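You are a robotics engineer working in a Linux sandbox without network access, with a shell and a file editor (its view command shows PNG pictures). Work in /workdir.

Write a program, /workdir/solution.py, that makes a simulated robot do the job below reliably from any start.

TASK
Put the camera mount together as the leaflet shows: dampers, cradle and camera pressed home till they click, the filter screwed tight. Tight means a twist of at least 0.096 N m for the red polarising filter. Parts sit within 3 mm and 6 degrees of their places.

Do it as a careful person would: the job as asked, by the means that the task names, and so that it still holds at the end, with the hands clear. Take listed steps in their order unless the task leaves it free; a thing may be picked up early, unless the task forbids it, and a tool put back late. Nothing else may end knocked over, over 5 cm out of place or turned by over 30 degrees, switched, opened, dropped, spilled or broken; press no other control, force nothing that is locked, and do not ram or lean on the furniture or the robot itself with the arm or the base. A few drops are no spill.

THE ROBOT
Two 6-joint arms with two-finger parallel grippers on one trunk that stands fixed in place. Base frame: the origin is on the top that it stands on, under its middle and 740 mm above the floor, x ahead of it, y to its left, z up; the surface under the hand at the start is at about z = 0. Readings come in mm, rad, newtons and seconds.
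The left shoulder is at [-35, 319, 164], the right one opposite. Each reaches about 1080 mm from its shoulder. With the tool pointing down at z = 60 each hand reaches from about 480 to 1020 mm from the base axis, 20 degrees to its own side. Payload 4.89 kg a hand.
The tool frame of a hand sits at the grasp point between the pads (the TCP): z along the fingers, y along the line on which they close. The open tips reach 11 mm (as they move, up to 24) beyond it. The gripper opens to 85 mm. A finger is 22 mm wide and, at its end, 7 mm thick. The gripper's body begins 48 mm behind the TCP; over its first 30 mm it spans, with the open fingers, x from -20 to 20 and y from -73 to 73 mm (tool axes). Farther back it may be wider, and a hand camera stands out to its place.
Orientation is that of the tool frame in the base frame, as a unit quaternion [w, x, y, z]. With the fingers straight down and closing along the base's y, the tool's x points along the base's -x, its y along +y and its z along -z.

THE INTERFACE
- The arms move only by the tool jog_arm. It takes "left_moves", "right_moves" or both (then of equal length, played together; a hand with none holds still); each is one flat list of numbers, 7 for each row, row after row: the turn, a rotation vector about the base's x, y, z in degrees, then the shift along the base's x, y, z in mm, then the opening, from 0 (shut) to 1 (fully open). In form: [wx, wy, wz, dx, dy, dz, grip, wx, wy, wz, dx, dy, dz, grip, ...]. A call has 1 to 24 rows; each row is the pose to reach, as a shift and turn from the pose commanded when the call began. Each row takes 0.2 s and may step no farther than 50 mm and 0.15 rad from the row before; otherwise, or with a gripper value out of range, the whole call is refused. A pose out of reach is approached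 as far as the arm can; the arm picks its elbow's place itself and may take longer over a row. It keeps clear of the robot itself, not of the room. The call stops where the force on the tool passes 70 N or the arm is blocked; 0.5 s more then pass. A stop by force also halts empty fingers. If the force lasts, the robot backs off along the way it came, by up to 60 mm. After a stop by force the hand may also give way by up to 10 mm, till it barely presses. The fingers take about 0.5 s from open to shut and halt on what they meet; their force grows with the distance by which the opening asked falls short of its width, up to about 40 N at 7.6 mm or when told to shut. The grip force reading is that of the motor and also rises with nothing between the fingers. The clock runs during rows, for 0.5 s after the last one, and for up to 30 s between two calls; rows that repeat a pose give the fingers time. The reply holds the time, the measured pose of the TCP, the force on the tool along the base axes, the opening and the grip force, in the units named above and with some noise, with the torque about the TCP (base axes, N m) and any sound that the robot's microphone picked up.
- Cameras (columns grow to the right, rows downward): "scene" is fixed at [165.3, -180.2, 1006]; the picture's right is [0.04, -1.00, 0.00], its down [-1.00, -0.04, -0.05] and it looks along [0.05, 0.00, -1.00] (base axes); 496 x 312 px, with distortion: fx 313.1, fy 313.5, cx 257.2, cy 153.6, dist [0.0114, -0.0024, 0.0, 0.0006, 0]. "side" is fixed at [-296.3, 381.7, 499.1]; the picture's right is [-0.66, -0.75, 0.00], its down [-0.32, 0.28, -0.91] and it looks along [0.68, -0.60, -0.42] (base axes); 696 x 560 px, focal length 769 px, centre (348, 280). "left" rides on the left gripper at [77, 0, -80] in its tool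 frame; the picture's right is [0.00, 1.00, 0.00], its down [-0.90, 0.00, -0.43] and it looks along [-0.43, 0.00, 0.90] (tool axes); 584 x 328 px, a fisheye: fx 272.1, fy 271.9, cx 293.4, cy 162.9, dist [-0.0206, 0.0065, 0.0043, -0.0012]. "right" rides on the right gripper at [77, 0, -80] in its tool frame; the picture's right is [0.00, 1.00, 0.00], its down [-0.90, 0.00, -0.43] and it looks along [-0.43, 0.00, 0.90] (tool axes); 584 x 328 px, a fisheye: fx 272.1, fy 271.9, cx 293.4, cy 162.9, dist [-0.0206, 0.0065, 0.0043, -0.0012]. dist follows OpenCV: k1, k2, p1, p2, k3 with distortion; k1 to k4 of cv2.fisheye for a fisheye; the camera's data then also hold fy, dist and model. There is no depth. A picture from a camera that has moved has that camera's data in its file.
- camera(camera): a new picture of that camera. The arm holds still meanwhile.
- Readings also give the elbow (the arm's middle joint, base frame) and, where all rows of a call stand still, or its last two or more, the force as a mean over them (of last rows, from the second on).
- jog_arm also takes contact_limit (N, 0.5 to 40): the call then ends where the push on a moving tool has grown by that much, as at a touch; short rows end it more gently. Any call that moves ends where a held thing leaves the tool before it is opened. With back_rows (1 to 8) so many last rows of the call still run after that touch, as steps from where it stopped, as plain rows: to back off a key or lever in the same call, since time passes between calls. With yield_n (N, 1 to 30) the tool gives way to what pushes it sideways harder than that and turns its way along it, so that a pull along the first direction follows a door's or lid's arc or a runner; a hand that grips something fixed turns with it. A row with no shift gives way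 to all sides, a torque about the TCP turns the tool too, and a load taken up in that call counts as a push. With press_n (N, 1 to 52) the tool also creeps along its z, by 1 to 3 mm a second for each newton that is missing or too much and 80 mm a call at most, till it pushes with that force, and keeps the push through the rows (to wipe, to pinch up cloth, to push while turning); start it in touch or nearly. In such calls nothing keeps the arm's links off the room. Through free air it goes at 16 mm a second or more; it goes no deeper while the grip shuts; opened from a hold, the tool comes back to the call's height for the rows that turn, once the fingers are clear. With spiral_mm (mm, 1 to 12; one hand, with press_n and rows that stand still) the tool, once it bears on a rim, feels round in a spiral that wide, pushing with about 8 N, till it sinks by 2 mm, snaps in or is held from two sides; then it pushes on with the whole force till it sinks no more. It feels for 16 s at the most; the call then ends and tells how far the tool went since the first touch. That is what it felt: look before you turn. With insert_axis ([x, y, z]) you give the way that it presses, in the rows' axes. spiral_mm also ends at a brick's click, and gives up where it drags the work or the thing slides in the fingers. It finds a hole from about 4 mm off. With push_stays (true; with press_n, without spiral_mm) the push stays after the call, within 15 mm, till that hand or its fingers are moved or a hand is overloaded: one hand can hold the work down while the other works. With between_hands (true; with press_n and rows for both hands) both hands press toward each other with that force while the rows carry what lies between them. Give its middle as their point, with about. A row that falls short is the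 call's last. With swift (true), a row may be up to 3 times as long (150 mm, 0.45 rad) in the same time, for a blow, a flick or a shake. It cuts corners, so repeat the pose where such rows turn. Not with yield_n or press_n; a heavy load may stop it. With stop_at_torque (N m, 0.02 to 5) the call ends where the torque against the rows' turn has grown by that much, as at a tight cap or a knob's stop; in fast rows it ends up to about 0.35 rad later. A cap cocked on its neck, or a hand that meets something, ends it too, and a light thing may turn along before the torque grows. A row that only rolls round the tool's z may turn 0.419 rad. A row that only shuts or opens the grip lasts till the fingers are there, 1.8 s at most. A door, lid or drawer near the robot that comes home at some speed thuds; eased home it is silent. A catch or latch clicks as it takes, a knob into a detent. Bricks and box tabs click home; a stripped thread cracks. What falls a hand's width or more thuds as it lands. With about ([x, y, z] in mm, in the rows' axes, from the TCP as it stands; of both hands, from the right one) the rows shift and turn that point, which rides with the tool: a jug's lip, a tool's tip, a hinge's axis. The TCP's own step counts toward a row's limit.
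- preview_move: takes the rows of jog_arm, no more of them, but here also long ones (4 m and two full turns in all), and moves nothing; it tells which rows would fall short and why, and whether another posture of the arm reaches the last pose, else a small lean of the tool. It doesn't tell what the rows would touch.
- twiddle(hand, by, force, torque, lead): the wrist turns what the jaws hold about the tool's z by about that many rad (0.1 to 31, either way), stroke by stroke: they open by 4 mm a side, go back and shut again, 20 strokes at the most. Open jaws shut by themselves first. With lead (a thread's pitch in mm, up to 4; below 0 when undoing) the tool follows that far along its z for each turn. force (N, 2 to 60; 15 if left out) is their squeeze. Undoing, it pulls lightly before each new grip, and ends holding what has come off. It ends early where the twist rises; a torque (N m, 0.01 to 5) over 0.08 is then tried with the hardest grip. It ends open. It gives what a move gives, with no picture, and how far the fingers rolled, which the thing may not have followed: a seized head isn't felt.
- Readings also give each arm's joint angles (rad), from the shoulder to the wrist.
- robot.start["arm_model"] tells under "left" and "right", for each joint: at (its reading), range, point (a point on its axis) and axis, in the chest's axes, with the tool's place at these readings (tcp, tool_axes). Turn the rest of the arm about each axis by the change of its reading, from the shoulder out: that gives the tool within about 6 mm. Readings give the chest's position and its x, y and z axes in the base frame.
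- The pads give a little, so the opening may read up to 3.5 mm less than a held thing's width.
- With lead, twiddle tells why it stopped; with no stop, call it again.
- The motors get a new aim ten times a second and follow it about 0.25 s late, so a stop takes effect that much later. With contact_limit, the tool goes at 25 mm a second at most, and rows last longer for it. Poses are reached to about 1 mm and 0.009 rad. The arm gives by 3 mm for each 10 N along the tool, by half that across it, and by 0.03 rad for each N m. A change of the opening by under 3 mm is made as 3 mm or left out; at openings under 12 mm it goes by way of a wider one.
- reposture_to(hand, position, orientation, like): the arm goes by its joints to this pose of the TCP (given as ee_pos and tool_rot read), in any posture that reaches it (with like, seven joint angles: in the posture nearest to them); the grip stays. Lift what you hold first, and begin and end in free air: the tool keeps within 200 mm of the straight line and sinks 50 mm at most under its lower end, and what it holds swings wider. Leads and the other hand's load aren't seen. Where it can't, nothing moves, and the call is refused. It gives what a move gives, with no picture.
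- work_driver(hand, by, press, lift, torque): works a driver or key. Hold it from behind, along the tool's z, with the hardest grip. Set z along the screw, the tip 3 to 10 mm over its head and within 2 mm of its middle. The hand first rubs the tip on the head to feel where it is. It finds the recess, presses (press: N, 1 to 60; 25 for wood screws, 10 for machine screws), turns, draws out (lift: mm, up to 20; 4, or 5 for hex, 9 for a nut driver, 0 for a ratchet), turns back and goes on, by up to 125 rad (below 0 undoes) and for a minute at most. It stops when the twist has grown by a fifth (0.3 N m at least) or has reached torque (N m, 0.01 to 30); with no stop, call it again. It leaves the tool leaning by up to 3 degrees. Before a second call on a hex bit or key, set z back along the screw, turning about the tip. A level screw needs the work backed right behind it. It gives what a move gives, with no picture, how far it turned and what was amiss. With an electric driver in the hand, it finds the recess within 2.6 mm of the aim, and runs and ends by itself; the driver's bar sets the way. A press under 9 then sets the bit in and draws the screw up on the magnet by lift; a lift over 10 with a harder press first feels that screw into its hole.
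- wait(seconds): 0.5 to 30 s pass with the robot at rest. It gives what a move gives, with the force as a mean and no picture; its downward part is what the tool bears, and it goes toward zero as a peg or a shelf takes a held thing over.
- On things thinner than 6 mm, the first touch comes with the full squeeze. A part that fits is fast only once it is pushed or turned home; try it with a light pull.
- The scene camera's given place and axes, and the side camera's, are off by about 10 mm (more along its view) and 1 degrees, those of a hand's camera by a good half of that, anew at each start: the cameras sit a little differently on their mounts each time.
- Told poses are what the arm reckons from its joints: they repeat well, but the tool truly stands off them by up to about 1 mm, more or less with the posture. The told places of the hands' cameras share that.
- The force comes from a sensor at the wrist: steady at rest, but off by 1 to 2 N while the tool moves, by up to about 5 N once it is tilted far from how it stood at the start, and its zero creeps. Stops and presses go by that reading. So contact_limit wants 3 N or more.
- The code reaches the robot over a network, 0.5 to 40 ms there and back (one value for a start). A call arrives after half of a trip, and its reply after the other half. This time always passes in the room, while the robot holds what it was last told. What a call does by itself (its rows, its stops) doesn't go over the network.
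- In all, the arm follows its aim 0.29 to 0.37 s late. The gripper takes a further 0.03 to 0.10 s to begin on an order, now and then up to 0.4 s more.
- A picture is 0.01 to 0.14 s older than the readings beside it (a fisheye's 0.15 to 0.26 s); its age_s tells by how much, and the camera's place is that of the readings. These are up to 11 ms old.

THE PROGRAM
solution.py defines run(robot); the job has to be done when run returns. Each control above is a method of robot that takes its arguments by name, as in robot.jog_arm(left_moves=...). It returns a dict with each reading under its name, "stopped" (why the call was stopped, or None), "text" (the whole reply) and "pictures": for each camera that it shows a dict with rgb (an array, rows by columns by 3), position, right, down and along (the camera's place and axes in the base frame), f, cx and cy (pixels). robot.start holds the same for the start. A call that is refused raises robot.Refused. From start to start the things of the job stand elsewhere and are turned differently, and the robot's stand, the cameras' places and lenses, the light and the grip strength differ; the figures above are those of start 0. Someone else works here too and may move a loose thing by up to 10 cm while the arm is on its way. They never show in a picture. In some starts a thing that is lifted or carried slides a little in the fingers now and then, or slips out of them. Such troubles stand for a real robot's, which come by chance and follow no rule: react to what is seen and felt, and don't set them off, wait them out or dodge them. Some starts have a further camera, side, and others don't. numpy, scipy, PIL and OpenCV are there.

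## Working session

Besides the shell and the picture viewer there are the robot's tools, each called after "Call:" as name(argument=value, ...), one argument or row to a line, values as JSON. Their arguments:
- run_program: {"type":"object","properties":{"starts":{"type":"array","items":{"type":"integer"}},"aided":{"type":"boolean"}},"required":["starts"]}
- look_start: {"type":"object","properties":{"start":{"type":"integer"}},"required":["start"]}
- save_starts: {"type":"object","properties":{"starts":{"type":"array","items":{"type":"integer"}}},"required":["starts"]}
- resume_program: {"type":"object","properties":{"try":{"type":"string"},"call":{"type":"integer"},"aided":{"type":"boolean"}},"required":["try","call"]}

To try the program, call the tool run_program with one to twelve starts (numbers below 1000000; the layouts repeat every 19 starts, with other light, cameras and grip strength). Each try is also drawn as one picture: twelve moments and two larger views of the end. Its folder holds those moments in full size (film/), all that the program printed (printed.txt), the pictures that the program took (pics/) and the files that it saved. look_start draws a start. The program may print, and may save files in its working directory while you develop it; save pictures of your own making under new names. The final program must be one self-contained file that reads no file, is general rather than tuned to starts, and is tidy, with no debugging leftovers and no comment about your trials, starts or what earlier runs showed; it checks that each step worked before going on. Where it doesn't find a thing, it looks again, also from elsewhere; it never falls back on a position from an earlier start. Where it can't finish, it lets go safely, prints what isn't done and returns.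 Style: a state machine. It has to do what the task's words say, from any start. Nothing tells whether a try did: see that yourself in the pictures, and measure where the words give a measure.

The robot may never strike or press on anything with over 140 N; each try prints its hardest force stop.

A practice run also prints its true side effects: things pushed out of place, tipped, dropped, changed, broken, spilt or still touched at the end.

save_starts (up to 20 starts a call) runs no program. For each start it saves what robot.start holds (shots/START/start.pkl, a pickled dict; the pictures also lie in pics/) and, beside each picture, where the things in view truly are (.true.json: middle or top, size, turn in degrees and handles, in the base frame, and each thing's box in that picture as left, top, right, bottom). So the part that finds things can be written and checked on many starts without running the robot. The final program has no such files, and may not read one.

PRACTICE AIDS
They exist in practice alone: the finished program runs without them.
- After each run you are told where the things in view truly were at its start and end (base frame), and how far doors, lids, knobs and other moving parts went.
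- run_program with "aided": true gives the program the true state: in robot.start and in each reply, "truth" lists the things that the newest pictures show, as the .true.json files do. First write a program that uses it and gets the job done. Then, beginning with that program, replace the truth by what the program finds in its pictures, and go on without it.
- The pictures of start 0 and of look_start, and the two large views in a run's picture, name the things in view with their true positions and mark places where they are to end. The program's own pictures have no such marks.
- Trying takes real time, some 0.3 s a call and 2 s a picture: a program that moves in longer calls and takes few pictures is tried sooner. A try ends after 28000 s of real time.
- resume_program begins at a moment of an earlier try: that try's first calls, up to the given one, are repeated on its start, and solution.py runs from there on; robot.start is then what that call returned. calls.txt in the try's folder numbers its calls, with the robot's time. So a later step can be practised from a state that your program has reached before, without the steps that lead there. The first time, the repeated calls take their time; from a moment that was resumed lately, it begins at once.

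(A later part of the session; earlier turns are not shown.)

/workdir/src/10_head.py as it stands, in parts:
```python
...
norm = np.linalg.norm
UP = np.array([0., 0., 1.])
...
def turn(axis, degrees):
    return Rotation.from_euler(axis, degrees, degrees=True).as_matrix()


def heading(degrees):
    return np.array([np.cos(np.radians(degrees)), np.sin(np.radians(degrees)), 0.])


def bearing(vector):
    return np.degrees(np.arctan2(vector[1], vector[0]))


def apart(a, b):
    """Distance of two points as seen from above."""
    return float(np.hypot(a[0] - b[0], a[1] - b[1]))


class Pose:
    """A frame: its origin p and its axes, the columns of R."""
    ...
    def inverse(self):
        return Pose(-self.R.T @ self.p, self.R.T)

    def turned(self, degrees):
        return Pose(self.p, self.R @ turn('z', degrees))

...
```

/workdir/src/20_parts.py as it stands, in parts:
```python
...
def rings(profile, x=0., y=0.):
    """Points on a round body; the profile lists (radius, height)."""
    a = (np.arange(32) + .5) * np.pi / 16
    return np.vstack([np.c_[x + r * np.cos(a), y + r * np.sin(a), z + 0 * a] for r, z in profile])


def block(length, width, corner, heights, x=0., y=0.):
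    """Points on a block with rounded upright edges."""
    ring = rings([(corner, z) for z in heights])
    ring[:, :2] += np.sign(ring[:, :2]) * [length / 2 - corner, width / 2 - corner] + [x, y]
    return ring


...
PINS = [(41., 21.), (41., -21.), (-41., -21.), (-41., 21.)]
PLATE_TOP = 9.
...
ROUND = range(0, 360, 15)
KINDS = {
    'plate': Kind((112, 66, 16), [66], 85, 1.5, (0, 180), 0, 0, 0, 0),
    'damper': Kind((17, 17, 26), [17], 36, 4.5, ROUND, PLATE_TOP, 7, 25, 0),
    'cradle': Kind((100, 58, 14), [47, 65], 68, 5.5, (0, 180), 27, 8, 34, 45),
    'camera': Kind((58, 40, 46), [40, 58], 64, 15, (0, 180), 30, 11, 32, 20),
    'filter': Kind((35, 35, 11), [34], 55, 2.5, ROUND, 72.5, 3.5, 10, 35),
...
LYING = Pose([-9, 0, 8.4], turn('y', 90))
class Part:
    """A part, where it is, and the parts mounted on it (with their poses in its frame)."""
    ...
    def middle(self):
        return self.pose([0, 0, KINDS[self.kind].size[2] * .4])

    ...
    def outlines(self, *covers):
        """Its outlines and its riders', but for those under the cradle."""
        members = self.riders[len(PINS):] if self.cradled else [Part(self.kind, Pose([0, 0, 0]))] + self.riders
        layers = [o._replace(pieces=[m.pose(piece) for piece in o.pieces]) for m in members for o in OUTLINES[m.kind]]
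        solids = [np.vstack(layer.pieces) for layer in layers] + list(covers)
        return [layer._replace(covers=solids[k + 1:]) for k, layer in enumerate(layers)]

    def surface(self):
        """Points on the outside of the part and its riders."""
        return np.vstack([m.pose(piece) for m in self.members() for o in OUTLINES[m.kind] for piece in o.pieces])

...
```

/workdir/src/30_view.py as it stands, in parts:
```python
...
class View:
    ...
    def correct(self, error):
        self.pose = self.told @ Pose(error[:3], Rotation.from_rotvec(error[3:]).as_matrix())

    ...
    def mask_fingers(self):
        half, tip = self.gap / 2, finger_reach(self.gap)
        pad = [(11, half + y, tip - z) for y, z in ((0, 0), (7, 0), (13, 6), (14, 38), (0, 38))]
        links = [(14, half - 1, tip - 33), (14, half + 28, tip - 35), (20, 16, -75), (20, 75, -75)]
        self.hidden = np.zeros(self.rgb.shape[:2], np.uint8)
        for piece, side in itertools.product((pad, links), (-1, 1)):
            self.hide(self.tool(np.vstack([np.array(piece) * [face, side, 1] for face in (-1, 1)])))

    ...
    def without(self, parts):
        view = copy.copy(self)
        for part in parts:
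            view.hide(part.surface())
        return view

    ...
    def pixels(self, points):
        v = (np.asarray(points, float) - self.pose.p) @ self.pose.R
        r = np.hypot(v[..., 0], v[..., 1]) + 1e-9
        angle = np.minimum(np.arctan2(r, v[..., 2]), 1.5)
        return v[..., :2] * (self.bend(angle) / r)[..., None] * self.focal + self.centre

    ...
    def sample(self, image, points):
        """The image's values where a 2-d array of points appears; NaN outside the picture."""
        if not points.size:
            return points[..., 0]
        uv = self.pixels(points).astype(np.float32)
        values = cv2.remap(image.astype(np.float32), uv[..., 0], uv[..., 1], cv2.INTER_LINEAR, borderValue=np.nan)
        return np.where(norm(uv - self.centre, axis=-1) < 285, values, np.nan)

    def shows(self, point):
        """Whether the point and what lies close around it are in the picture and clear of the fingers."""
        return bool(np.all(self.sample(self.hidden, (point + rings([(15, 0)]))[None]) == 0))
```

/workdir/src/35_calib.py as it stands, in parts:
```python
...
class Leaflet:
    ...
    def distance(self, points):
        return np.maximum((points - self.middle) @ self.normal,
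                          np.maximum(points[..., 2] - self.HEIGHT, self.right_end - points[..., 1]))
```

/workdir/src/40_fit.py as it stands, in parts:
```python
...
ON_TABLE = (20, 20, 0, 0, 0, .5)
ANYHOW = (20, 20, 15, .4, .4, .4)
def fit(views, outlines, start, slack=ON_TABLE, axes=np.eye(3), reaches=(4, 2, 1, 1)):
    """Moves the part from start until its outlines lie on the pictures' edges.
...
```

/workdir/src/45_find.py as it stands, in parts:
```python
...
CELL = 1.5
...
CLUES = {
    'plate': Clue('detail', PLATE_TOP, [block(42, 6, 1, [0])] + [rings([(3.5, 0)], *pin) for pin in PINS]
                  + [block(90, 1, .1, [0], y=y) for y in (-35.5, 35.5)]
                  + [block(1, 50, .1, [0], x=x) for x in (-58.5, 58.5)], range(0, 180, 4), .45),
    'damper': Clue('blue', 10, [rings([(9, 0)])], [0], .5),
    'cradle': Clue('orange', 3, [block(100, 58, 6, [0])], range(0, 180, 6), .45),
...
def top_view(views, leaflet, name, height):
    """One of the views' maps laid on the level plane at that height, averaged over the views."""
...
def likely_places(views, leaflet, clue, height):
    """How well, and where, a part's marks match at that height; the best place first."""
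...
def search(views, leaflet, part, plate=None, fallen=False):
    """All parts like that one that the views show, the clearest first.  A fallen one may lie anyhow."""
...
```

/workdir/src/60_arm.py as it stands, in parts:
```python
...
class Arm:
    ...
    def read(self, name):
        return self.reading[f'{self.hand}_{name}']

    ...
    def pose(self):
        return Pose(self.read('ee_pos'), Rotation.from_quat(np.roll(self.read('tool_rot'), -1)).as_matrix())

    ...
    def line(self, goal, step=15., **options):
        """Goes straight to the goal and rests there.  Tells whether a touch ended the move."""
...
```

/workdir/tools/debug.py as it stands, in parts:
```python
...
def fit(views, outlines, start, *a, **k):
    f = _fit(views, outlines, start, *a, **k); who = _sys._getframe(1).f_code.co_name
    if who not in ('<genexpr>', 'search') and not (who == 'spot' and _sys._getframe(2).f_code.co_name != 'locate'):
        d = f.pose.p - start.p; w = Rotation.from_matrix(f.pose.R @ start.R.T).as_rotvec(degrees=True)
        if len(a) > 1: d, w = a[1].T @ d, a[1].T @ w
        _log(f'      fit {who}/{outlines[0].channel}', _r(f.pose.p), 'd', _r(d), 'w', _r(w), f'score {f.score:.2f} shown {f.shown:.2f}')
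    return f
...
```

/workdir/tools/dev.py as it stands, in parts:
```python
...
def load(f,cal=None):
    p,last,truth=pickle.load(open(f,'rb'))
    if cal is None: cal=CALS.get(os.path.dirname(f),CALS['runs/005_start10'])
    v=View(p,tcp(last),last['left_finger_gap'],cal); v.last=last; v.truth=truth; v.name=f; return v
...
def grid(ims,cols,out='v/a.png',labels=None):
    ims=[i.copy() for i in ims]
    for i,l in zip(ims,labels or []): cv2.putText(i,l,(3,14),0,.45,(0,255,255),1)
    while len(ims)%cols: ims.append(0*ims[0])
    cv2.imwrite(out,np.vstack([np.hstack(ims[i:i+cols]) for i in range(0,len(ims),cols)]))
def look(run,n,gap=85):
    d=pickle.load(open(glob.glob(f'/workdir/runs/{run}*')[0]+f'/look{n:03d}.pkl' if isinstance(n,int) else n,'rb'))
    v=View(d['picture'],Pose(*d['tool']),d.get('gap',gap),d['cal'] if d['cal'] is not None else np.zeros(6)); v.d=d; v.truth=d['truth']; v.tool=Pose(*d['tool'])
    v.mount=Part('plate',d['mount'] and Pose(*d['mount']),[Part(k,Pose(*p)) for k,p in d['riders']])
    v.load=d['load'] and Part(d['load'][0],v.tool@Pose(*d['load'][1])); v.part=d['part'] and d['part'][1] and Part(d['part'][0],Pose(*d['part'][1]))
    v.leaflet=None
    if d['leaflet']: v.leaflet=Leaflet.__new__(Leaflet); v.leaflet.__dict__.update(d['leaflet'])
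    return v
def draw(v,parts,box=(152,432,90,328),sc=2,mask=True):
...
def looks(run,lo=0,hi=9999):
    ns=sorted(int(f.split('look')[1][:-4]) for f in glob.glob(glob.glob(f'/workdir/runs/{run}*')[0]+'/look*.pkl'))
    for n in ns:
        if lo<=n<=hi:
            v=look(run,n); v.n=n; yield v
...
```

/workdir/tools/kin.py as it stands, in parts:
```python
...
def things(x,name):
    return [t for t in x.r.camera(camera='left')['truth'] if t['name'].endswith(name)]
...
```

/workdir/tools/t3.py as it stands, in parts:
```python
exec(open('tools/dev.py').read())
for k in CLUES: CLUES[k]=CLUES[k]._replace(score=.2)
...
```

View /workdir/v/a.png

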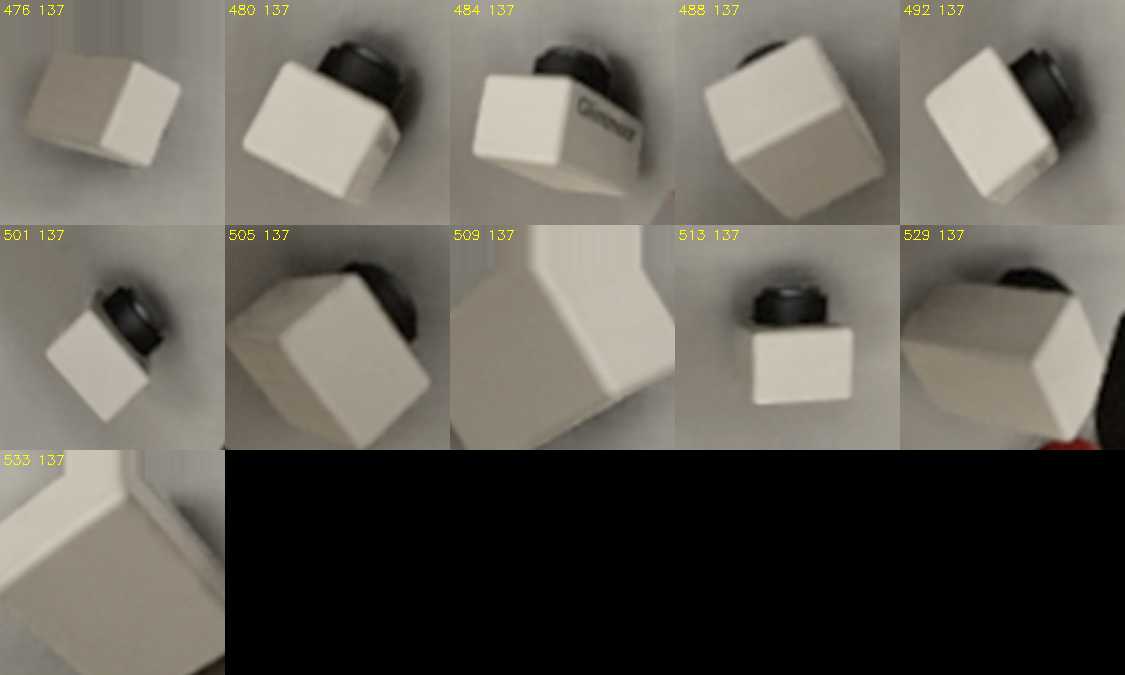

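```bash
cd /workdir && for r in 011 012 013 014 015 016 017 018 020 023 031 032; do for d in runs/${r}_*; do [ -f $d/log.txt ] && echo $d $(grep -o '!! .*slipped' $d/log.txt | awk '{print $3}' | tr '\n' ' '); done; done 2>/dev/null | awk 'NF>1{print} {n++} END{print n}'; python - <<'E'
import glob,re
for d in sorted(glob.glob('/workdir/runs/0[123]*/log.txt')):
    L=open(d).read().split('\n')
    for i,l in enumerate(L):
        if '!!' in l and 'slipped' in l:
            st=[x for x in L[:i] if x and x[0]!=' '][-1]
            m=re.search(r't(\S+) [lr] \S+ (\[.*?\])',L[i-1]); print(d[14:25],st[:26],'|',L[i-1][3:75],'|',re.sub(r".*gap",'gap',L[i-1])[:110])
E
```

```text
runs/017_start0 damper
runs/017_start2 damper
runs/017_start4 damper
runs/018_start0 damper damper damper
runs/018_start6 damper camera
runs/020_start13 cradle
runs/020_start15 damper
runs/020_start17 damper damper damper
runs/032_start24 plate
37
017_start0/ set_down damper t98.2 cpu8 | #62 t102.6 l {} [297.2, -210.8, 39.8] 1 aim [296.3, -210.2, 39.9] F [1.5 | gap 0.0 32.5 ['stopped in row 17 (left hand): the held thing left the tool']
017_start2/ recover damper t157.7 cpu1 | #94 t159.6 l {} [180.5, -162.0, 100.3] -143 aim [180.3, -162.0, 100.0] F | gap 0.0 29.8 ['stopped in row 7 (left hand): the held thing left the tool']
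017_start4/ align damper t132.3 cpu8 | #80 t135.3 l {} [333.8, -324.8, 54.0] 162 aim [333.5, -325.6, 54.4] F [1 | gap 0.0 23.6 ['stopped in row 13 (left hand): the held thing left the tool']
018_start0/ align damper t127.7 cpu7 | #79 t130.8 l {} [306.6, -304.7, 54.4] 167 aim [296.1, -306.8, 54.7] F [0 | gap 0.0 29.1 ['stopped in row 13 (left hand): the held thing left the tool']
018_start0/ align damper t228.2 cpu15 | #137 t230.8 l {} [295.2, -312.7, 54.5] 95 aim [218.6, -312.4, 54.6] F [0 | gap 0.0 29.2 ['stopped in row 11 (left hand): the held thing left the tool']
018_start0/ align damper t332.1 cpu22 | gn damper t332.1 cpu22 | align damper t332.1 cpu22
018_start6/ align damper t259.6 cpu10 | #149 t261.6 l {} [228.7, -138.3, 79.5] 123 aim [299.3, -220.7, 53.6] F [ | gap 0.0 22.9 ['stopped in row 7 (left hand): the held thing left the tool']
018_start6/ set_down camera t481.0 cpu | _down camera t481.0 cpu22 | set_down camera t481.0 cpu22
020_start13 take cradle t360.1 cpu13 | #236 t373.6 l {} [250.5, -1.0, 40.9] 70 aim [250.7, -1.4, 41.7] F [0.0,  | gap 0.4 5.9 ['stopped in row 4 (left hand): the held thing left the tool']
020_start15 align damper t141.1 cpu9 | #84 t142.8 l {} [344.7, -264.7, 54.3] 117 aim [296.6, -302.1, 53.6] F [- | gap 0.0 32.5 ['head pan, tilt: [-0.714, 1.044]', 'stopped in row 6 (left hand): the held thing left the tool']
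020_start17 align damper t247.3 cpu11 | #157 t249.1 l {} [292.0, -131.3, 55.3] 146 aim [258.4, -247.9, 54.7] F [ | gap 0.0 25.6 ['stopped in row 6 (left hand): the held thing left the tool']
020_start17 align damper t409.0 cpu21 | #255 t412.2 l {} [247.4, -142.0, 56.7] 71 aim [250.1, -181.0, 56.2] F [0 | gap 0.0 26.6 ['stopped in row 14 (left hand): the held thing left the tool']
020_start17 take damper t512.5 cpu29 | #327 t526.8 l {} [250.7, -131.2, 43.4] 127 aim [250.7, -131.7, 43.8] F [ | gap 7.2 33.9 
032_start24 take plate t66.0 cpu9 | #52 t72.2 l {} [208.4, -297.5, 33.4] 155 aim [208.6, -297.6, 33.8] F [-0 | gap 25.9 3.9 ['stopped in row 4 (left hand): the held thing left the tool']
```

```bash
cd /workdir && cat > /tmp/a.py <<'E'
exec(open('tools/dev.py').read())
vs=list(looks('032_start22',460,490)); lf=vs[0].leaflet
ims=[]
for name,h in (('dark',12),('dark',20)):
    im,plane=top_view(vs,lf,name,h); ims.append(np.uint8(255*im))
for v in vs:
    l=v.channel['light']; v.mask['white']=cv2.morphologyEx(cv2.GaussianBlur(l,(0,0),1),cv2.MORPH_TOPHAT,np.ones((71,71),np.uint8))>.55
im,plane=top_view(vs,lf,'white',40); ims.append(np.uint8(255*im))
# colour top view
x, y = np.meshgrid(np.arange(-150,650, 1.5), np.arange(-700,300, 1.5)); plane=np.dstack([x,y,0*x]); tot=0;cnt=0
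for v in vs:
    w=(v.sample(v.hidden,plane)==0)/norm(plane-v.pose.p,axis=2)**2*1e5
    tot=tot+np.dstack([np.nan_to_num(v.sample(v.rgb[...,k],plane)) for k in (2,1,0)])*w[...,None]; cnt=cnt+w
c=np.uint8(tot/(cnt[...,None]+1e-6))
for X in range(-100,650,100): cv2.line(c,(int((X+150)/1.5),0),(int((X+150)/1.5),8),(0,255,0)); cv2.putText(c,str(X),(int((X+150)/1.5)-10,20),0,.35,(0,255,0))
for Y in range(-600,300,100): cv2.putText(c,'-'+str(Y),(0,int((Y+700)/1.5)),0,.35,(0,255,0))
H=c.shape[0]; ims=[cv2.copyMakeBorder(cv2.cvtColor(i,cv2.COLOR_GRAY2BGR),80,H-80-i.shape[0],0,4,cv2.BORDER_CONSTANT,value=(80,0,0)) for i in ims[1:]]
cv2.imwrite('v/a.png',np.hstack([c]+ims))
E
python /tmp/a.py
```

```text
(no output)
```

View /workdir/v/a.png

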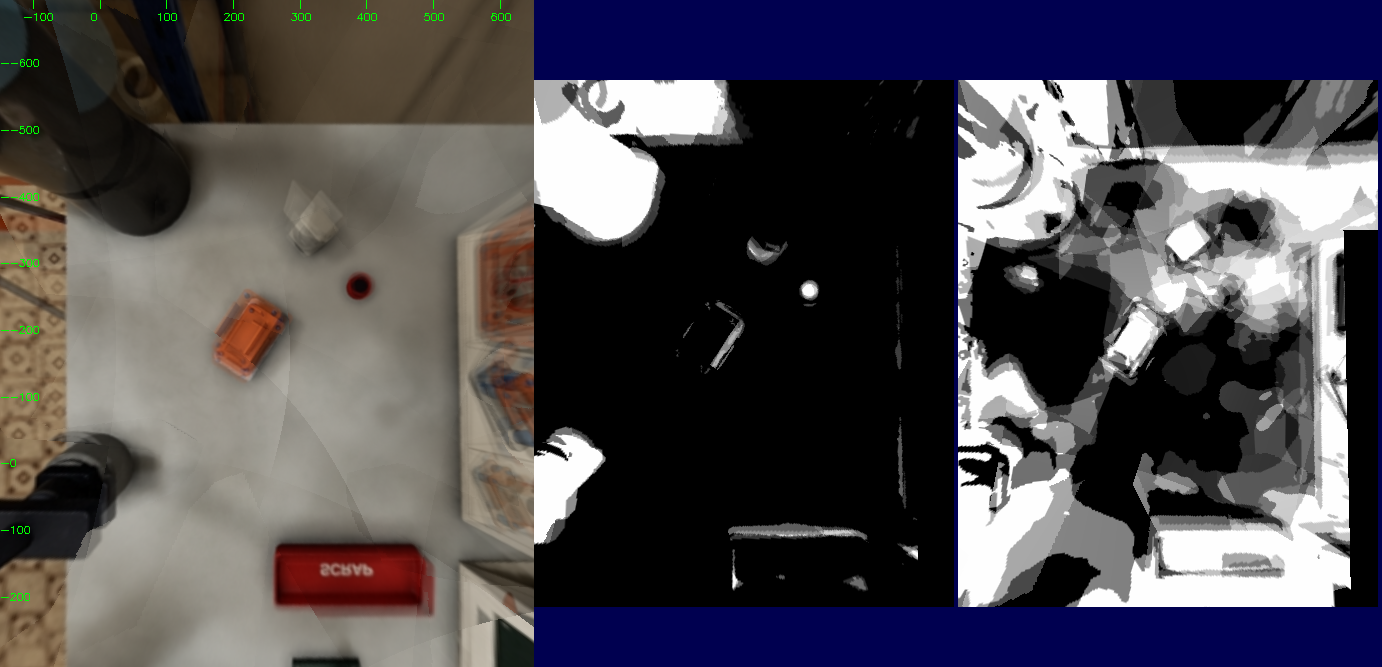

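```bash
cd /workdir && cat > /tmp/a.py <<'E'
exec(open('tools/dev.py').read())
def measure(v,pose):
    eye=pose.inverse()(v.pose.p)-[0,0,11]; slope=norm(eye[:2])/eye[2]; away=bearing(-eye)
    depth=min(4.5, 8/slope)
    def red(points): return np.nanmean(v.sample(v.channel['red'],pose(points)[None]))
    far=np.array([13*heading(away+a)+[0,0,11-depth*1.2] for a in range(-30,31,10)])
    near=np.array([r*heading(away+a)+[0,0,11] for a in range(150,211,10) for r in (4,8)])
    rim=rings([(15,11)])
    def ratio(points):
        c=np.array([np.nanmean(v.sample(v.rgb[...,k],pose(points)[None])) for k in range(3)]); return c
    return slope,red(far),red(near),red(rim),ratio(far),ratio(near)
res=[]
for d in sorted(glob.glob('runs/018*')+glob.glob('runs/020*')+glob.glob('runs/032*')):
    run=d[5:]
    for f in sorted(glob.glob(d+'/look*.pkl')):
        p=pickle.load(open(f,'rb'))
        if p['state'] not in('approach','take','align') or not p['part'] or p['part'][0]!='filter': continue
        t=[t for t in p['truth'] or [] if 'filter' in t['name']]
        if not t: continue
        t=t[0]; v=look(run,f); start=Pose(np.array(t['centre'])-[0,0,5.5])
        g=fit([v],Part('filter').outlines(),start)
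        if g.score<.35: print(f,'low',g.score); continue
        m=measure(v,g.pose); res.append((t['tilt']>90,p['state'],(m[1]-m[2])/(m[3]-m[2]),m,f))
for flip in (False,True):
  for st in ('approach','take','align'):
    r=sorted([x for x in res if x[0]==flip and x[1]==st],key=lambda x:x[2])
    for x in (r if flip else r[:1]+r[-3:]): print(flip,st,len(r),round(x[2],2),np.round(x[3][:4],2),x[3][4].round(),x[3][5].round(),x[4][5:])
E
python /tmp/a.py
```

```text
runs/032_start23/look451.pkl low 0.0
runs/032_start23/look460.pkl low 0.0
False approach 17 -0.02 [ 0.48 -0.01  0.    0.74] [24. 20. 23.] [11.  9. 11.] 032_start24/look677.pkl
False approach 17 0.02 [0.49 0.03 0.01 0.88] [14.  9. 12.] [18. 14. 17.] 032_start23/look512.pkl
False approach 17 0.02 [0.45 0.03 0.01 1.01] [9. 6. 9.] [5. 4. 7.] 032_start20/look389.pkl
False approach 17 0.12 [0.77 0.07 0.01 0.51] [14.  6. 11.] [18. 14. 20.] 032_start23/look455.pkl
False take 39 -0.03 [0.81 0.01 0.02 0.62] [5. 4. 4.] [11.  7.  9.] 020_start13/look359.pkl
False take 39 0.01 [0.53 0.03 0.02 0.86] [10.  6.  8.] [11.  7. 10.] 020_start14/look297.pkl
False take 39 0.02 [ 0.94  0.01 -0.    0.71] [3. 2. 2.] [1. 1. 2.] 032_start21/look502.pkl
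False take 39 0.02 [0.8  0.02 0.   0.65] [14. 10.  8.] [20. 16. 17.] 018_start11/look305.pkl
False align 20 -0.05 [0.89 0.   0.02 0.45] [6. 5. 4.] [9. 6. 6.] 020_start14/look307.pkl
False align 20 0.0 [0.79 0.   0.   0.48] [9. 7. 7.] [12. 10. 11.] 018_start7/look282.pkl
False align 20 0.0 [0.77 0.01 0.   0.54] [8. 6. 7.] [11.  8. 11.] 018_start4/look283.pkl
False align 20 0.03 [0.8  0.03 0.01 0.68] [11.  7.  6.] [14. 11. 12.] 032_start23/look528.pkl
True approach 5 0.05 [0.24 0.04 0.01 0.69] [4. 0. 0.] [4. 3. 5.] 032_start21/look559.pkl
True approach 5 0.05 [0.24 0.05 0.   0.87] [3. 0. 0.] [1. 1. 1.] 032_start21/look554.pkl
True approach 5 0.09 [0.97 0.09 0.01 0.88] [11.  2.  3.] [11.  8.  9.] 032_start21/look567.pkl
True approach 5 0.11 [0.55 0.12 0.02 0.97] [12.  1.  1.] [10.  7.  8.] 032_start21/look591.pkl
True approach 5 0.12 [0.24 0.13 0.01 1.06] [12.  0.  1.] [4. 3. 5.] 032_start21/look563.pkl
True take 2 0.04 [1.33 0.03 0.01 0.59] [2. 0. 0.] [6. 4. 4.] 032_start21/look573.pkl
True take 2 0.08 [0.95 0.07 0.01 0.7 ] [7. 1. 1.] [3. 2. 3.] 032_start21/look597.pkl
True align 1 0.1 [0.96 0.06 0.01 0.51] [7. 0. 1.] [13. 10. 10.] 032_start21/look603.pkl
```

```bash
cd /workdir && cp -r src src_v2 && cat > /tmp/e.py <<'E'
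import sys; sys.path.insert(0,'tools'); from sub import sub
sub('''# An outline is a union of convex pieces, hidden in places by the covers.  In its channel it is higher
# than its surroundings (sign 1), lower (-1) or either (0).  A part's outlines are listed from below.
Outline = namedtuple('Outline', 'channel pieces sign covers', defaults=[1, ()])
''','''# An outline is a union of convex pieces, hidden in places by the layers over or under it.  In its channel it
# is higher than its surroundings (sign 1), lower (-1) or either (0).  A part's outlines are listed from below.
Outline = namedtuple('Outline', 'channel pieces sign over under', defaults=[1, (), ()])
''','''        return [layer._replace(covers=solids[k + 1:]) for k, layer in enumerate(layers)]
''','''        return [layer._replace(over=solids[k + 1:], under=solids[:k]) for k, layer in enumerate(layers)]
''','''    for k, piece in enumerate([*outline.pieces, *outline.covers]):
''','''    eye = pose.inverse()(view.pose.p)[2]
    covers = [cover for cover in outline.over if eye > cover[:, 2].min()]
    covers += [cover for cover in outline.under if eye < cover[:, 2].max()]
    for k, piece in enumerate([*outline.pieces, *covers]):
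''','''max(6, int(ends[-1] / spacing))''','''int(np.clip(ends[-1] / spacing, 6, 600))''',
'''        count += weight
    return np.where(leaflet.distance(plane) > 3, total / (count + 1e-3), 0), plane
''','''        count += weight
    image = total / (count + 1e-3)
    if name == 'dark':
        image = cv2.morphologyEx(image, cv2.MORPH_TOPHAT, np.ones((int(50 / CELL),) * 2, np.uint8))
    return np.where(leaflet.distance(plane) > 3, image, 0), plane
''','WORK_AREA = (-30., 600.','WORK_AREA = (0., 600.',
'''                     'dark': np.maximum(np.maximum(r, g), b) < .4}''','''                     'dark': np.maximum(np.maximum(r, g), b) < .4,
                     'table': (abs(warm) < .1) & (light > .4)}''')
E
python /tmp/e.py; cat > /tmp/a.py <<'E'
exec(open('tools/dev.py').read())
vs=list(looks('032_start22',460,490)); lf=vs[0].leaflet; clue=CLUES['camera']; part=Part('camera'); outl=part.outlines()
matches = sorted((m for height in range(8, 90, 10) for m in likely_places(vs, lf, clue, height)), key=lambda match: -match[0])
places = [(round(s,2),place.p.round()) for k, (s, place) in enumerate(matches) if all(apart(place.p, p.p) > 15 for _, p in matches[:k])]
print(places[:10])
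def rest(kind,spin,slant):
    R=turn('y',slant)@turn('z',spin); p=Part(kind,Pose([0,0,0],R)); m=R@[0,0,CLUES[kind].height]
    return Pose([-m[0],-m[1],-p.surface()[:,2].min()],R)
c=np.array([312,-340,25.]); near=sorted(vs,key=lambda v:norm(v.pose.p-c)+1e3*(not v.shows(c)))[:4]
pl=[p for s,p in places if apart(p,c)<40][0]; t0=time.process_time(); out=[]
for spin,sl in ((0,0),(0,90),(90,90),(0,137),(0,180)):
  for yaw in range(0,360,20):
    st=Pose([*pl[:2],0],turn('z',yaw))@rest('camera',spin,sl)
    f=fit(near,outl,st,reaches=(10,6,3)); out.append((f.evidence,f.score,spin,sl,yaw,f.pose))
out.sort(key=lambda x:-x[0]); print(time.process_time()-t0)
for o in out[:8]:
    g=fit(near,outl,o[5]); h=fit(near,outl,g.pose,ANYHOW); print(np.round(o[:5],2),round(g.score,2),round(h.score,2),h.pose([0,0,23]).round(),round(h.pose.slant))
h=fit(near,outl,out[0][5],ANYHOW)
ims=[]
for v in near:
    u=v.pixels(c); ims.append(draw(v,[Part('camera',h.pose)],(0,584,0,328),3)); ims[-1]=cv2.getRectSubPix(ims[-1],(330,330),tuple(map(float,u*3)))
grid(ims,4)
E
python /tmp/a.py
```

```text
[(np.float32(0.79), array([ 552., -258.,   68.])), (np.float32(0.77), array([ 380., -264.,   28.])), (np.float32(0.76), array([ 0., 71., 48.])), (np.float32(0.72), array([ 124., -484.,   88.])), (np.float32(0.7), array([454., 209.,  88.])), (np.float32(0.69), array([  44., -580.,   28.])), (np.float32(0.68), array([546., 116.,  48.])), (np.float32(0.67), array([ 75., -28.,  68.])), (np.float32(0.65), array([  64., -580.,   58.])), (np.float32(0.64), array([ 176., -463.,   78.]))]
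2.8266365789999996
[153.16   0.77   0.   137.   160.  ] 0.78 0.78 [ 313. -340.   25.] 137
[153.01   0.78   0.   137.   140.  ] 0.78 0.78 [ 313. -340.   25.] 137
[152.9    0.78   0.   137.   120.  ] 0.78 0.78 [ 313. -340.   25.] 137
[ 26.41   0.39   0.   180.   340.  ] 0.37 0.4 [ 318. -345.   21.] 172
[ 26.41   0.39   0.   180.   160.  ] 0.37 0.4 [ 318. -345.   21.] 172
[ 24.41   0.38   0.   137.   100.  ] 0.78 0.78 [ 313. -340.   25.] 137
[ 21.06   0.36   0.   137.   180.  ] 0.78 0.78 [ 313. -340.   25.] 137
[ 14.7    0.34   0.   137.   320.  ] 0.35 0.36 [ 306. -334.   24.] 139
```

View /workdir/v/a.png

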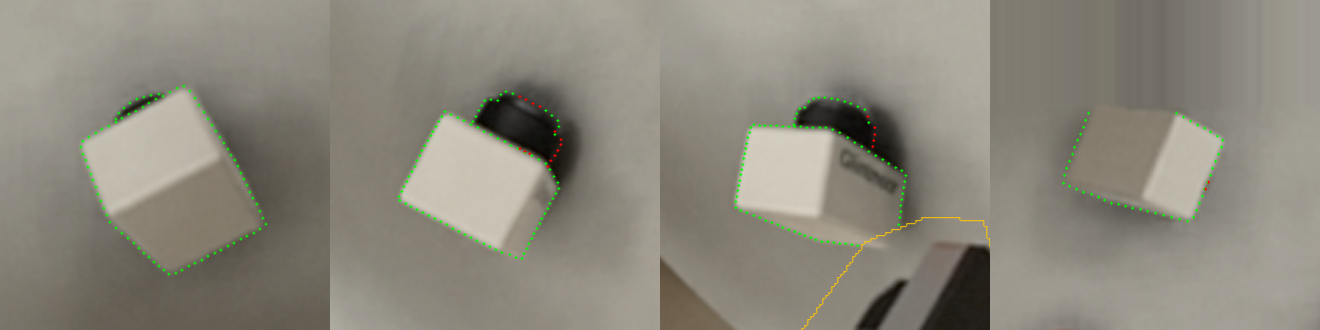

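```bash
cd /workdir && cat > src/45_find.py <<'E'
# ---------------------------------------------------------------- searching the table

CELL = 1.5
WORK_AREA = (0., 600., -580., 210.)

# What gives a part away from above: the map it shows in, at which height, its marks there, and the headings
# to try.  A find has to reach the score when its outline is fitted, and a colourless part has to be plain at
# the points given.  Rests are the other ways in which it can lie on the table: (spin, slant).
Clue = namedtuple('Clue', 'map height marks headings score plain rests', defaults=[None, ()])
CLUES = {
    'plate': Clue('detail', PLATE_TOP, [block(42, 6, 1, [0])] + [rings([(3.5, 0)], *pin) for pin in PINS]
                  + [block(90, 1, .1, [0], y=y) for y in (-35.5, 35.5)]
                  + [block(1, 50, .1, [0], x=x) for x in (-58.5, 58.5)], range(0, 180, 4), .45,
                  rings([(r, PLATE_TOP) for r in (8, 16, 24)])),
    'damper': Clue('blue', 10, [rings([(9, 0)])], [0], .5),
    'cradle': Clue('orange', 3, [block(100, 58, 6, [0])], range(0, 180, 6), .45),
    'camera': Clue('dark', 38, [rings([(16, 0)])], [0], .45, block(52, 35, 3, [4, 26]),
                   [(0, 90), (90, 90), (0, 137), (0, 180)]),
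    'filter': Clue('red', 8, [rings([(2.5, 0)], *15 * heading(a)[:2]) for a in range(0, 360, 10)], [0], .42,
                   rests=[(0, 90)]),
}


def top_view(views, leaflet, name, height):
    """One of the views' maps laid on the level plane at that height, averaged over the views."""
    x, y = np.meshgrid(np.arange(*WORK_AREA[:2], CELL), np.arange(*WORK_AREA[2:], CELL))
    plane = np.dstack([x, y, height + 0 * x])
    total, count = np.zeros(x.shape, np.float32), np.zeros(x.shape, np.float32)
    for view in views:
        if name == 'detail':
            light = np.nan_to_num(view.sample(cv2.GaussianBlur(view.channel['light'], (0, 0), .6), plane))
            layer = np.minimum(cv2.morphologyEx(light, cv2.MORPH_BLACKHAT, np.ones((7, 7), np.uint8)), 1)
        else:
            layer = np.nan_to_num(view.sample(view.mask[name], plane))
        weight = (view.sample(view.hidden, plane) == 0) / norm(plane - view.pose.p, axis=2) ** 2 * 1e5
        total += layer * weight
        count += weight
    return np.where(leaflet.distance(plane) > 3, total / (count + 1e-3), 0), plane


def distinct(things, place, distance):
    """The things that are not that near to an earlier one."""
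    return [a for k, a in enumerate(things) if all(apart(place(a), place(b)) > distance for b in things[:k])]


def hollow(views, pose):
    """Whether a filter shows its threaded side: the far inner wall is red where the glass would be grey."""
    red = bright = 0.
    for view in views:
        eye = pose.inverse()(view.pose.p) - 11 * UP
        if .4 * eye[2] < norm(eye[:2]) < 3 * eye[2] and norm(eye) < 230:
            wall = pose([[13 * heading(bearing(-eye) + a) + z * UP for a in range(-40, 41, 5)] for z in (4, 5, 6)])
            red += np.nansum(view.sample(view.channel['red'], wall)) / wall[..., 0].size
            bright += .01 - np.nansum(view.sample(view.channel['dark'], wall)) / wall[..., 0].size
    return red > .45 * bright


class Search:
    """A search of the views for parts like that one, on the table or on the plate."""

    def __init__(self, views, leaflet, part, plate=None):
        self.views, self.leaflet, self.part, self.plate = views, leaflet, part, plate
        self.clue = CLUES['cradle' if part.cradled else part.kind]
        self.height = self.clue.height + KINDS['cradle'].seat * part.cradled
        self.on_table = 1
        if self.clue.plain is not None:
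            self.on_table = np.minimum(cv2.blur(top_view(views, leaflet, 'table', 0)[0], (75, 75)) / .65, 1) ** 2

    def places(self, height):
        """How well, and where, the marks match at that height; the best place first."""
        clue = self.clue
        image, plane = top_view(self.views, self.leaflet, clue.map, height)
        half = int((max(norm(mark, axis=1).max() for mark in clue.marks) + 5) / CELL)
        padded = cv2.copyMakeBorder(image, half, half, half, half, cv2.BORDER_REFLECT_101)
        matches = []
        for yaw in clue.headings:
            pattern = np.zeros((2 * half + 1,) * 2, np.float32)
            for mark in clue.marks:
                corners = ((mark @ turn('z', yaw).T)[:, :2] / CELL + half) * 16
                cv2.fillConvexPoly(pattern, cv2.convexHull(corners.astype(np.int32)), 1, shift=4)
            pattern -= pattern.mean()
            matches.append(cv2.matchTemplate(padded, pattern / np.sqrt((pattern ** 2).sum()), cv2.TM_CCORR))
        variance = cv2.blur(image ** 2, pattern.shape) - cv2.blur(image, pattern.shape) ** 2
        best = np.max(matches, 0) / np.sqrt((variance + .005) * pattern.size) * self.on_table
        peaks = np.argwhere((best == cv2.dilate(best, np.ones((15, 15), np.uint8))) & (best > .2))
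        peaks, which = sorted(map(tuple, peaks), key=lambda at: -best[at])[:8], np.argmax(matches, 0)
        return [(best[at], Pose(plane[at], turn('z', clue.headings[which[at]]))) for at in peaks]

    def level_guesses(self):
        """For each likely place, the poses in which the part is laid out or set down."""
        kind = self.part.kind
        for _, marks in self.places(self.height):
            on_plate = bool(self.plate) and np.all(abs(self.plate.inverse()(marks.p)[:2]) < (57, 34))
            place = Pose([*marks.p[:2], PLATE_TOP * on_plate], marks.R)
            yaws = (0, 180) if self.part.riders else range(0, 180, 15) if kind == 'camera' else [0]
            lying = range(0, 360, 45) if kind == 'damper' else []
            yield [place.turned(yaw) for yaw in yaws] + [place.turned(yaw) @ LYING for yaw in lying]

    def toppled_guesses(self):
        """For each likely place, the poses in which the part rests there after toppling."""
        rests = []
        for spin, slant in self.clue.rests:
            axes = turn('y', slant) @ turn('z', spin)
            lowest = Part(self.part.kind, Pose([0, 0, 0], axes)).surface()[:, 2].min()
            rests.append(Pose([-self.height * axes[0, 2], 0, -lowest], axes))
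        for _, marks in self.places(18) if rests else ():
            yield [Pose([*marks.p[:2], 0], turn('z', yaw)) @ rest for rest in rests for yaw in range(0, 360, 30)]

    def leaning_guesses(self):
        """For each likely place, at any height, poses of the part at all sorts of slants."""
        matches = sorted((m for height in range(8, 90, 10) for m in self.places(height)), key=lambda m: -m[0])
        yaws = (0, 180) if len(self.clue.headings) > 1 else range(0, 360, 30)
        spins = [0] if KINDS[self.part.kind].alike is ROUND else (0, 90)
        for _, place in distinct(matches, lambda match: match[1].p, 15)[:4]:
            yield [place.turned(yaw + spin) @ Pose([0, 0, 0], turn('y', slant)) @ Pose(-self.height * UP).turned(-spin)
                   for yaw, spin, slant in itertools.product(yaws, spins, (12, 40, 65, 90))]

    def plain(self, view, pose):
        if self.clue.plain is None:
            return True
        marked = view.sample(view.mask['red'] | view.mask['orange'] | view.mask['dark'], pose(self.clue.plain)[None])
        return np.nan_to_num(marked).mean() < .35

    def finds(self, fallen=False):
        """The parts that the views show, the clearest first.  A fallen one may lie anyhow."""
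        outlines, finds = self.part.outlines(), []
        guesses = [(starts, ON_TABLE, (5, 3), 1) for starts in self.level_guesses()]
        if fallen:
            guesses += [(starts, ON_TABLE, (10, 6, 3), 1) for starts in self.toppled_guesses()]
            guesses += [(starts, ANYHOW, (5, 3), .9) for starts in self.leaning_guesses()]
        for starts, slack, reaches, trust in guesses:
            place = starts[0].p
            views = sorted(self.views, key=lambda v: norm(v.pose.p - place) + 1e3 * (not v.shows(place)))[:3 + fallen]
            rough = sorted((fit(views, outlines, start, slack, reaches=reaches) for start in starts),
                           key=lambda f: -f.evidence)
            best = max((fit(views, outlines, f.pose, slack) for f in rough[:3]), key=lambda f: f.evidence)
            if best.score * trust > self.clue.score and best.shown > .4 and self.plain(views[0], best.pose):
                flipped = self.part.kind == 'filter' and hollow(views, best.pose)
                finds.append((best.score * trust, Part(self.part.kind, best.pose @ FLIPPED if flipped else best.pose)))
        finds = [find for _, find in sorted(finds, key=lambda f: -f[0]) if find.surface()[:, 2].min() > -4]
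        return distinct(finds, lambda find: find.middle, 13)


def find_tray(views, leaflet):
    """The extent (x from, x to, y from, y to) of the red scrap tray, or None."""
    image, plane = top_view(views, leaflet, 'red', 15)
    count, patches, stats, _ = cv2.connectedComponentsWithStats(np.uint8(image > .4))
    for k in range(1, count):
        if stats[k, cv2.CC_STAT_AREA] * CELL ** 2 > 4000:
            x, y, _ = plane[patches == k].T
            return x.min(), x.max(), y.min(), y.max()
    return None


E
cat > /tmp/e.py <<'E'
import sys; sys.path.insert(0,'tools'); from sub import sub
sub('''LYING = Pose([-9, 0, 8.4], turn('y', 90))
''','''LYING = Pose([-9, 0, 8.4], turn('y', 90))      # a damper on its side
FLIPPED = Pose([0, 0, 11], turn('y', 180))     # the filter upside down
''','''search(views, self.leaflet, self.mount, fallen=fallen))''','''Search(views, self.leaflet, self.mount).finds(fallen))''',
'''search([view.without(known) for view in views], self.leaflet, Part(kind), self.mount.pose, fallen)''',
'''Search([view.without(known) for view in views], self.leaflet, Part(kind), self.mount.pose).finds(fallen)''')
E
python /tmp/e.py; sed -i "s/('<genexpr>', 'search')/('<genexpr>', 'finds')/" tools/debug.py
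cat > tools/t4.py <<'E'
# survey regression: python tools/t4.py RUNPREFIX...
exec(open('tools/dev.py').read())
from multiprocessing import Pool
def one(d):
    run=d[5:]; vs=[]
    for v in looks(run):
        if v.d['state']!='survey': break
        vs.append(v)
    later=v; cal=later.d['cal']
    for v in vs: v.correct(cal); v.mask_fingers()
    T={}
    for v in vs:
        for t in v.truth or []: T[(t['name'],tuple(t['centre']))]=t
    out=[]
    for kind in KINDS:
        fs=Search(vs,later.leaflet,Part(kind)).finds(); ts=[t for t in T.values() if t['name'].split()[-1]==kind]
        miss=[t['centre'] for t in ts if not any(apart(f.middle,t['centre'])<8 for f in fs)]
        extra=[f.middle.round() for f in fs if not any(apart(f.middle,t['centre'])<8 for t in ts)]
        if miss or extra or any(f.pose.slant>100 for f in fs): out.append((kind,'miss',miss,'extra',extra,[f.pose.slant for f in fs]))
    return run,out
with Pool(os.cpu_count()) as p:
    for run,out in p.map(one,[d for r in sys.argv[1:] for d in sorted(glob.glob(f'runs/{r}*'))]):
        if out: print(run,out)
E
nproc; time OMP_NUM_THREADS=1 python tools/t4.py 018 020 032
cat > /tmp/a.py <<'E'
exec(open('tools/dev.py').read())
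vs=list(looks('032_start22',460,490)); lf=vs[0].leaflet; t0=time.process_time()
s=Search(vs,lf,Part('camera')); print([(round(a,2),p.p.round()) for a,p in s.places(18)])
print([(f.middle.round(),f.pose.slant) for f in s.finds(True)],time.process_time()-t0)
for v in list(looks('032_start22',490,540))+list(looks('032_start22',605,632))+list(looks('032_start22',698,722)):
    f=Search([v],lf,Part('camera')).finds()
    if f: print(v.n,[x.middle.round() for x in f])
vs=list(looks('032_start21',550,570)); print([(f.middle.round(),f.pose.slant) for f in Search(vs,lf,Part('filter')).finds(True)])
vs=list(looks('032_start21',591,591)); print([(f.middle.round(),f.pose.slant) for f in Search(vs,lf,Part('filter')).finds()])
E
python /tmp/a.py
```

```text
2
[(np.float32(0.71), array([ 382., -268.,   18.])), (np.float32(0.58), array([ 0., 65., 18.])), (np.float32(0.53), array([ 306., -325.,   18.])), (np.float32(0.5), array([ 56., -12.,  18.])), (np.float32(0.47), array([278., 100.,  18.])), (np.float32(0.47), array([352.,  96.,  18.])), (np.float32(0.43), array([310.,  98.,  18.])), (np.float32(0.39), array([435., 100.,  18.]))]
[(array([ 316., -342.,   28.]), np.float64(137.0))] 28.669169181
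537 [array([31., 11., 18.])]
[(array([ 414., -427.,    7.]), np.float64(180.0))]
[(array([ 270., -308.,    7.]), np.float64(179.99999914622634))]
real	1m1.897s
user	1m55.788s
sys	0m2.028s
```

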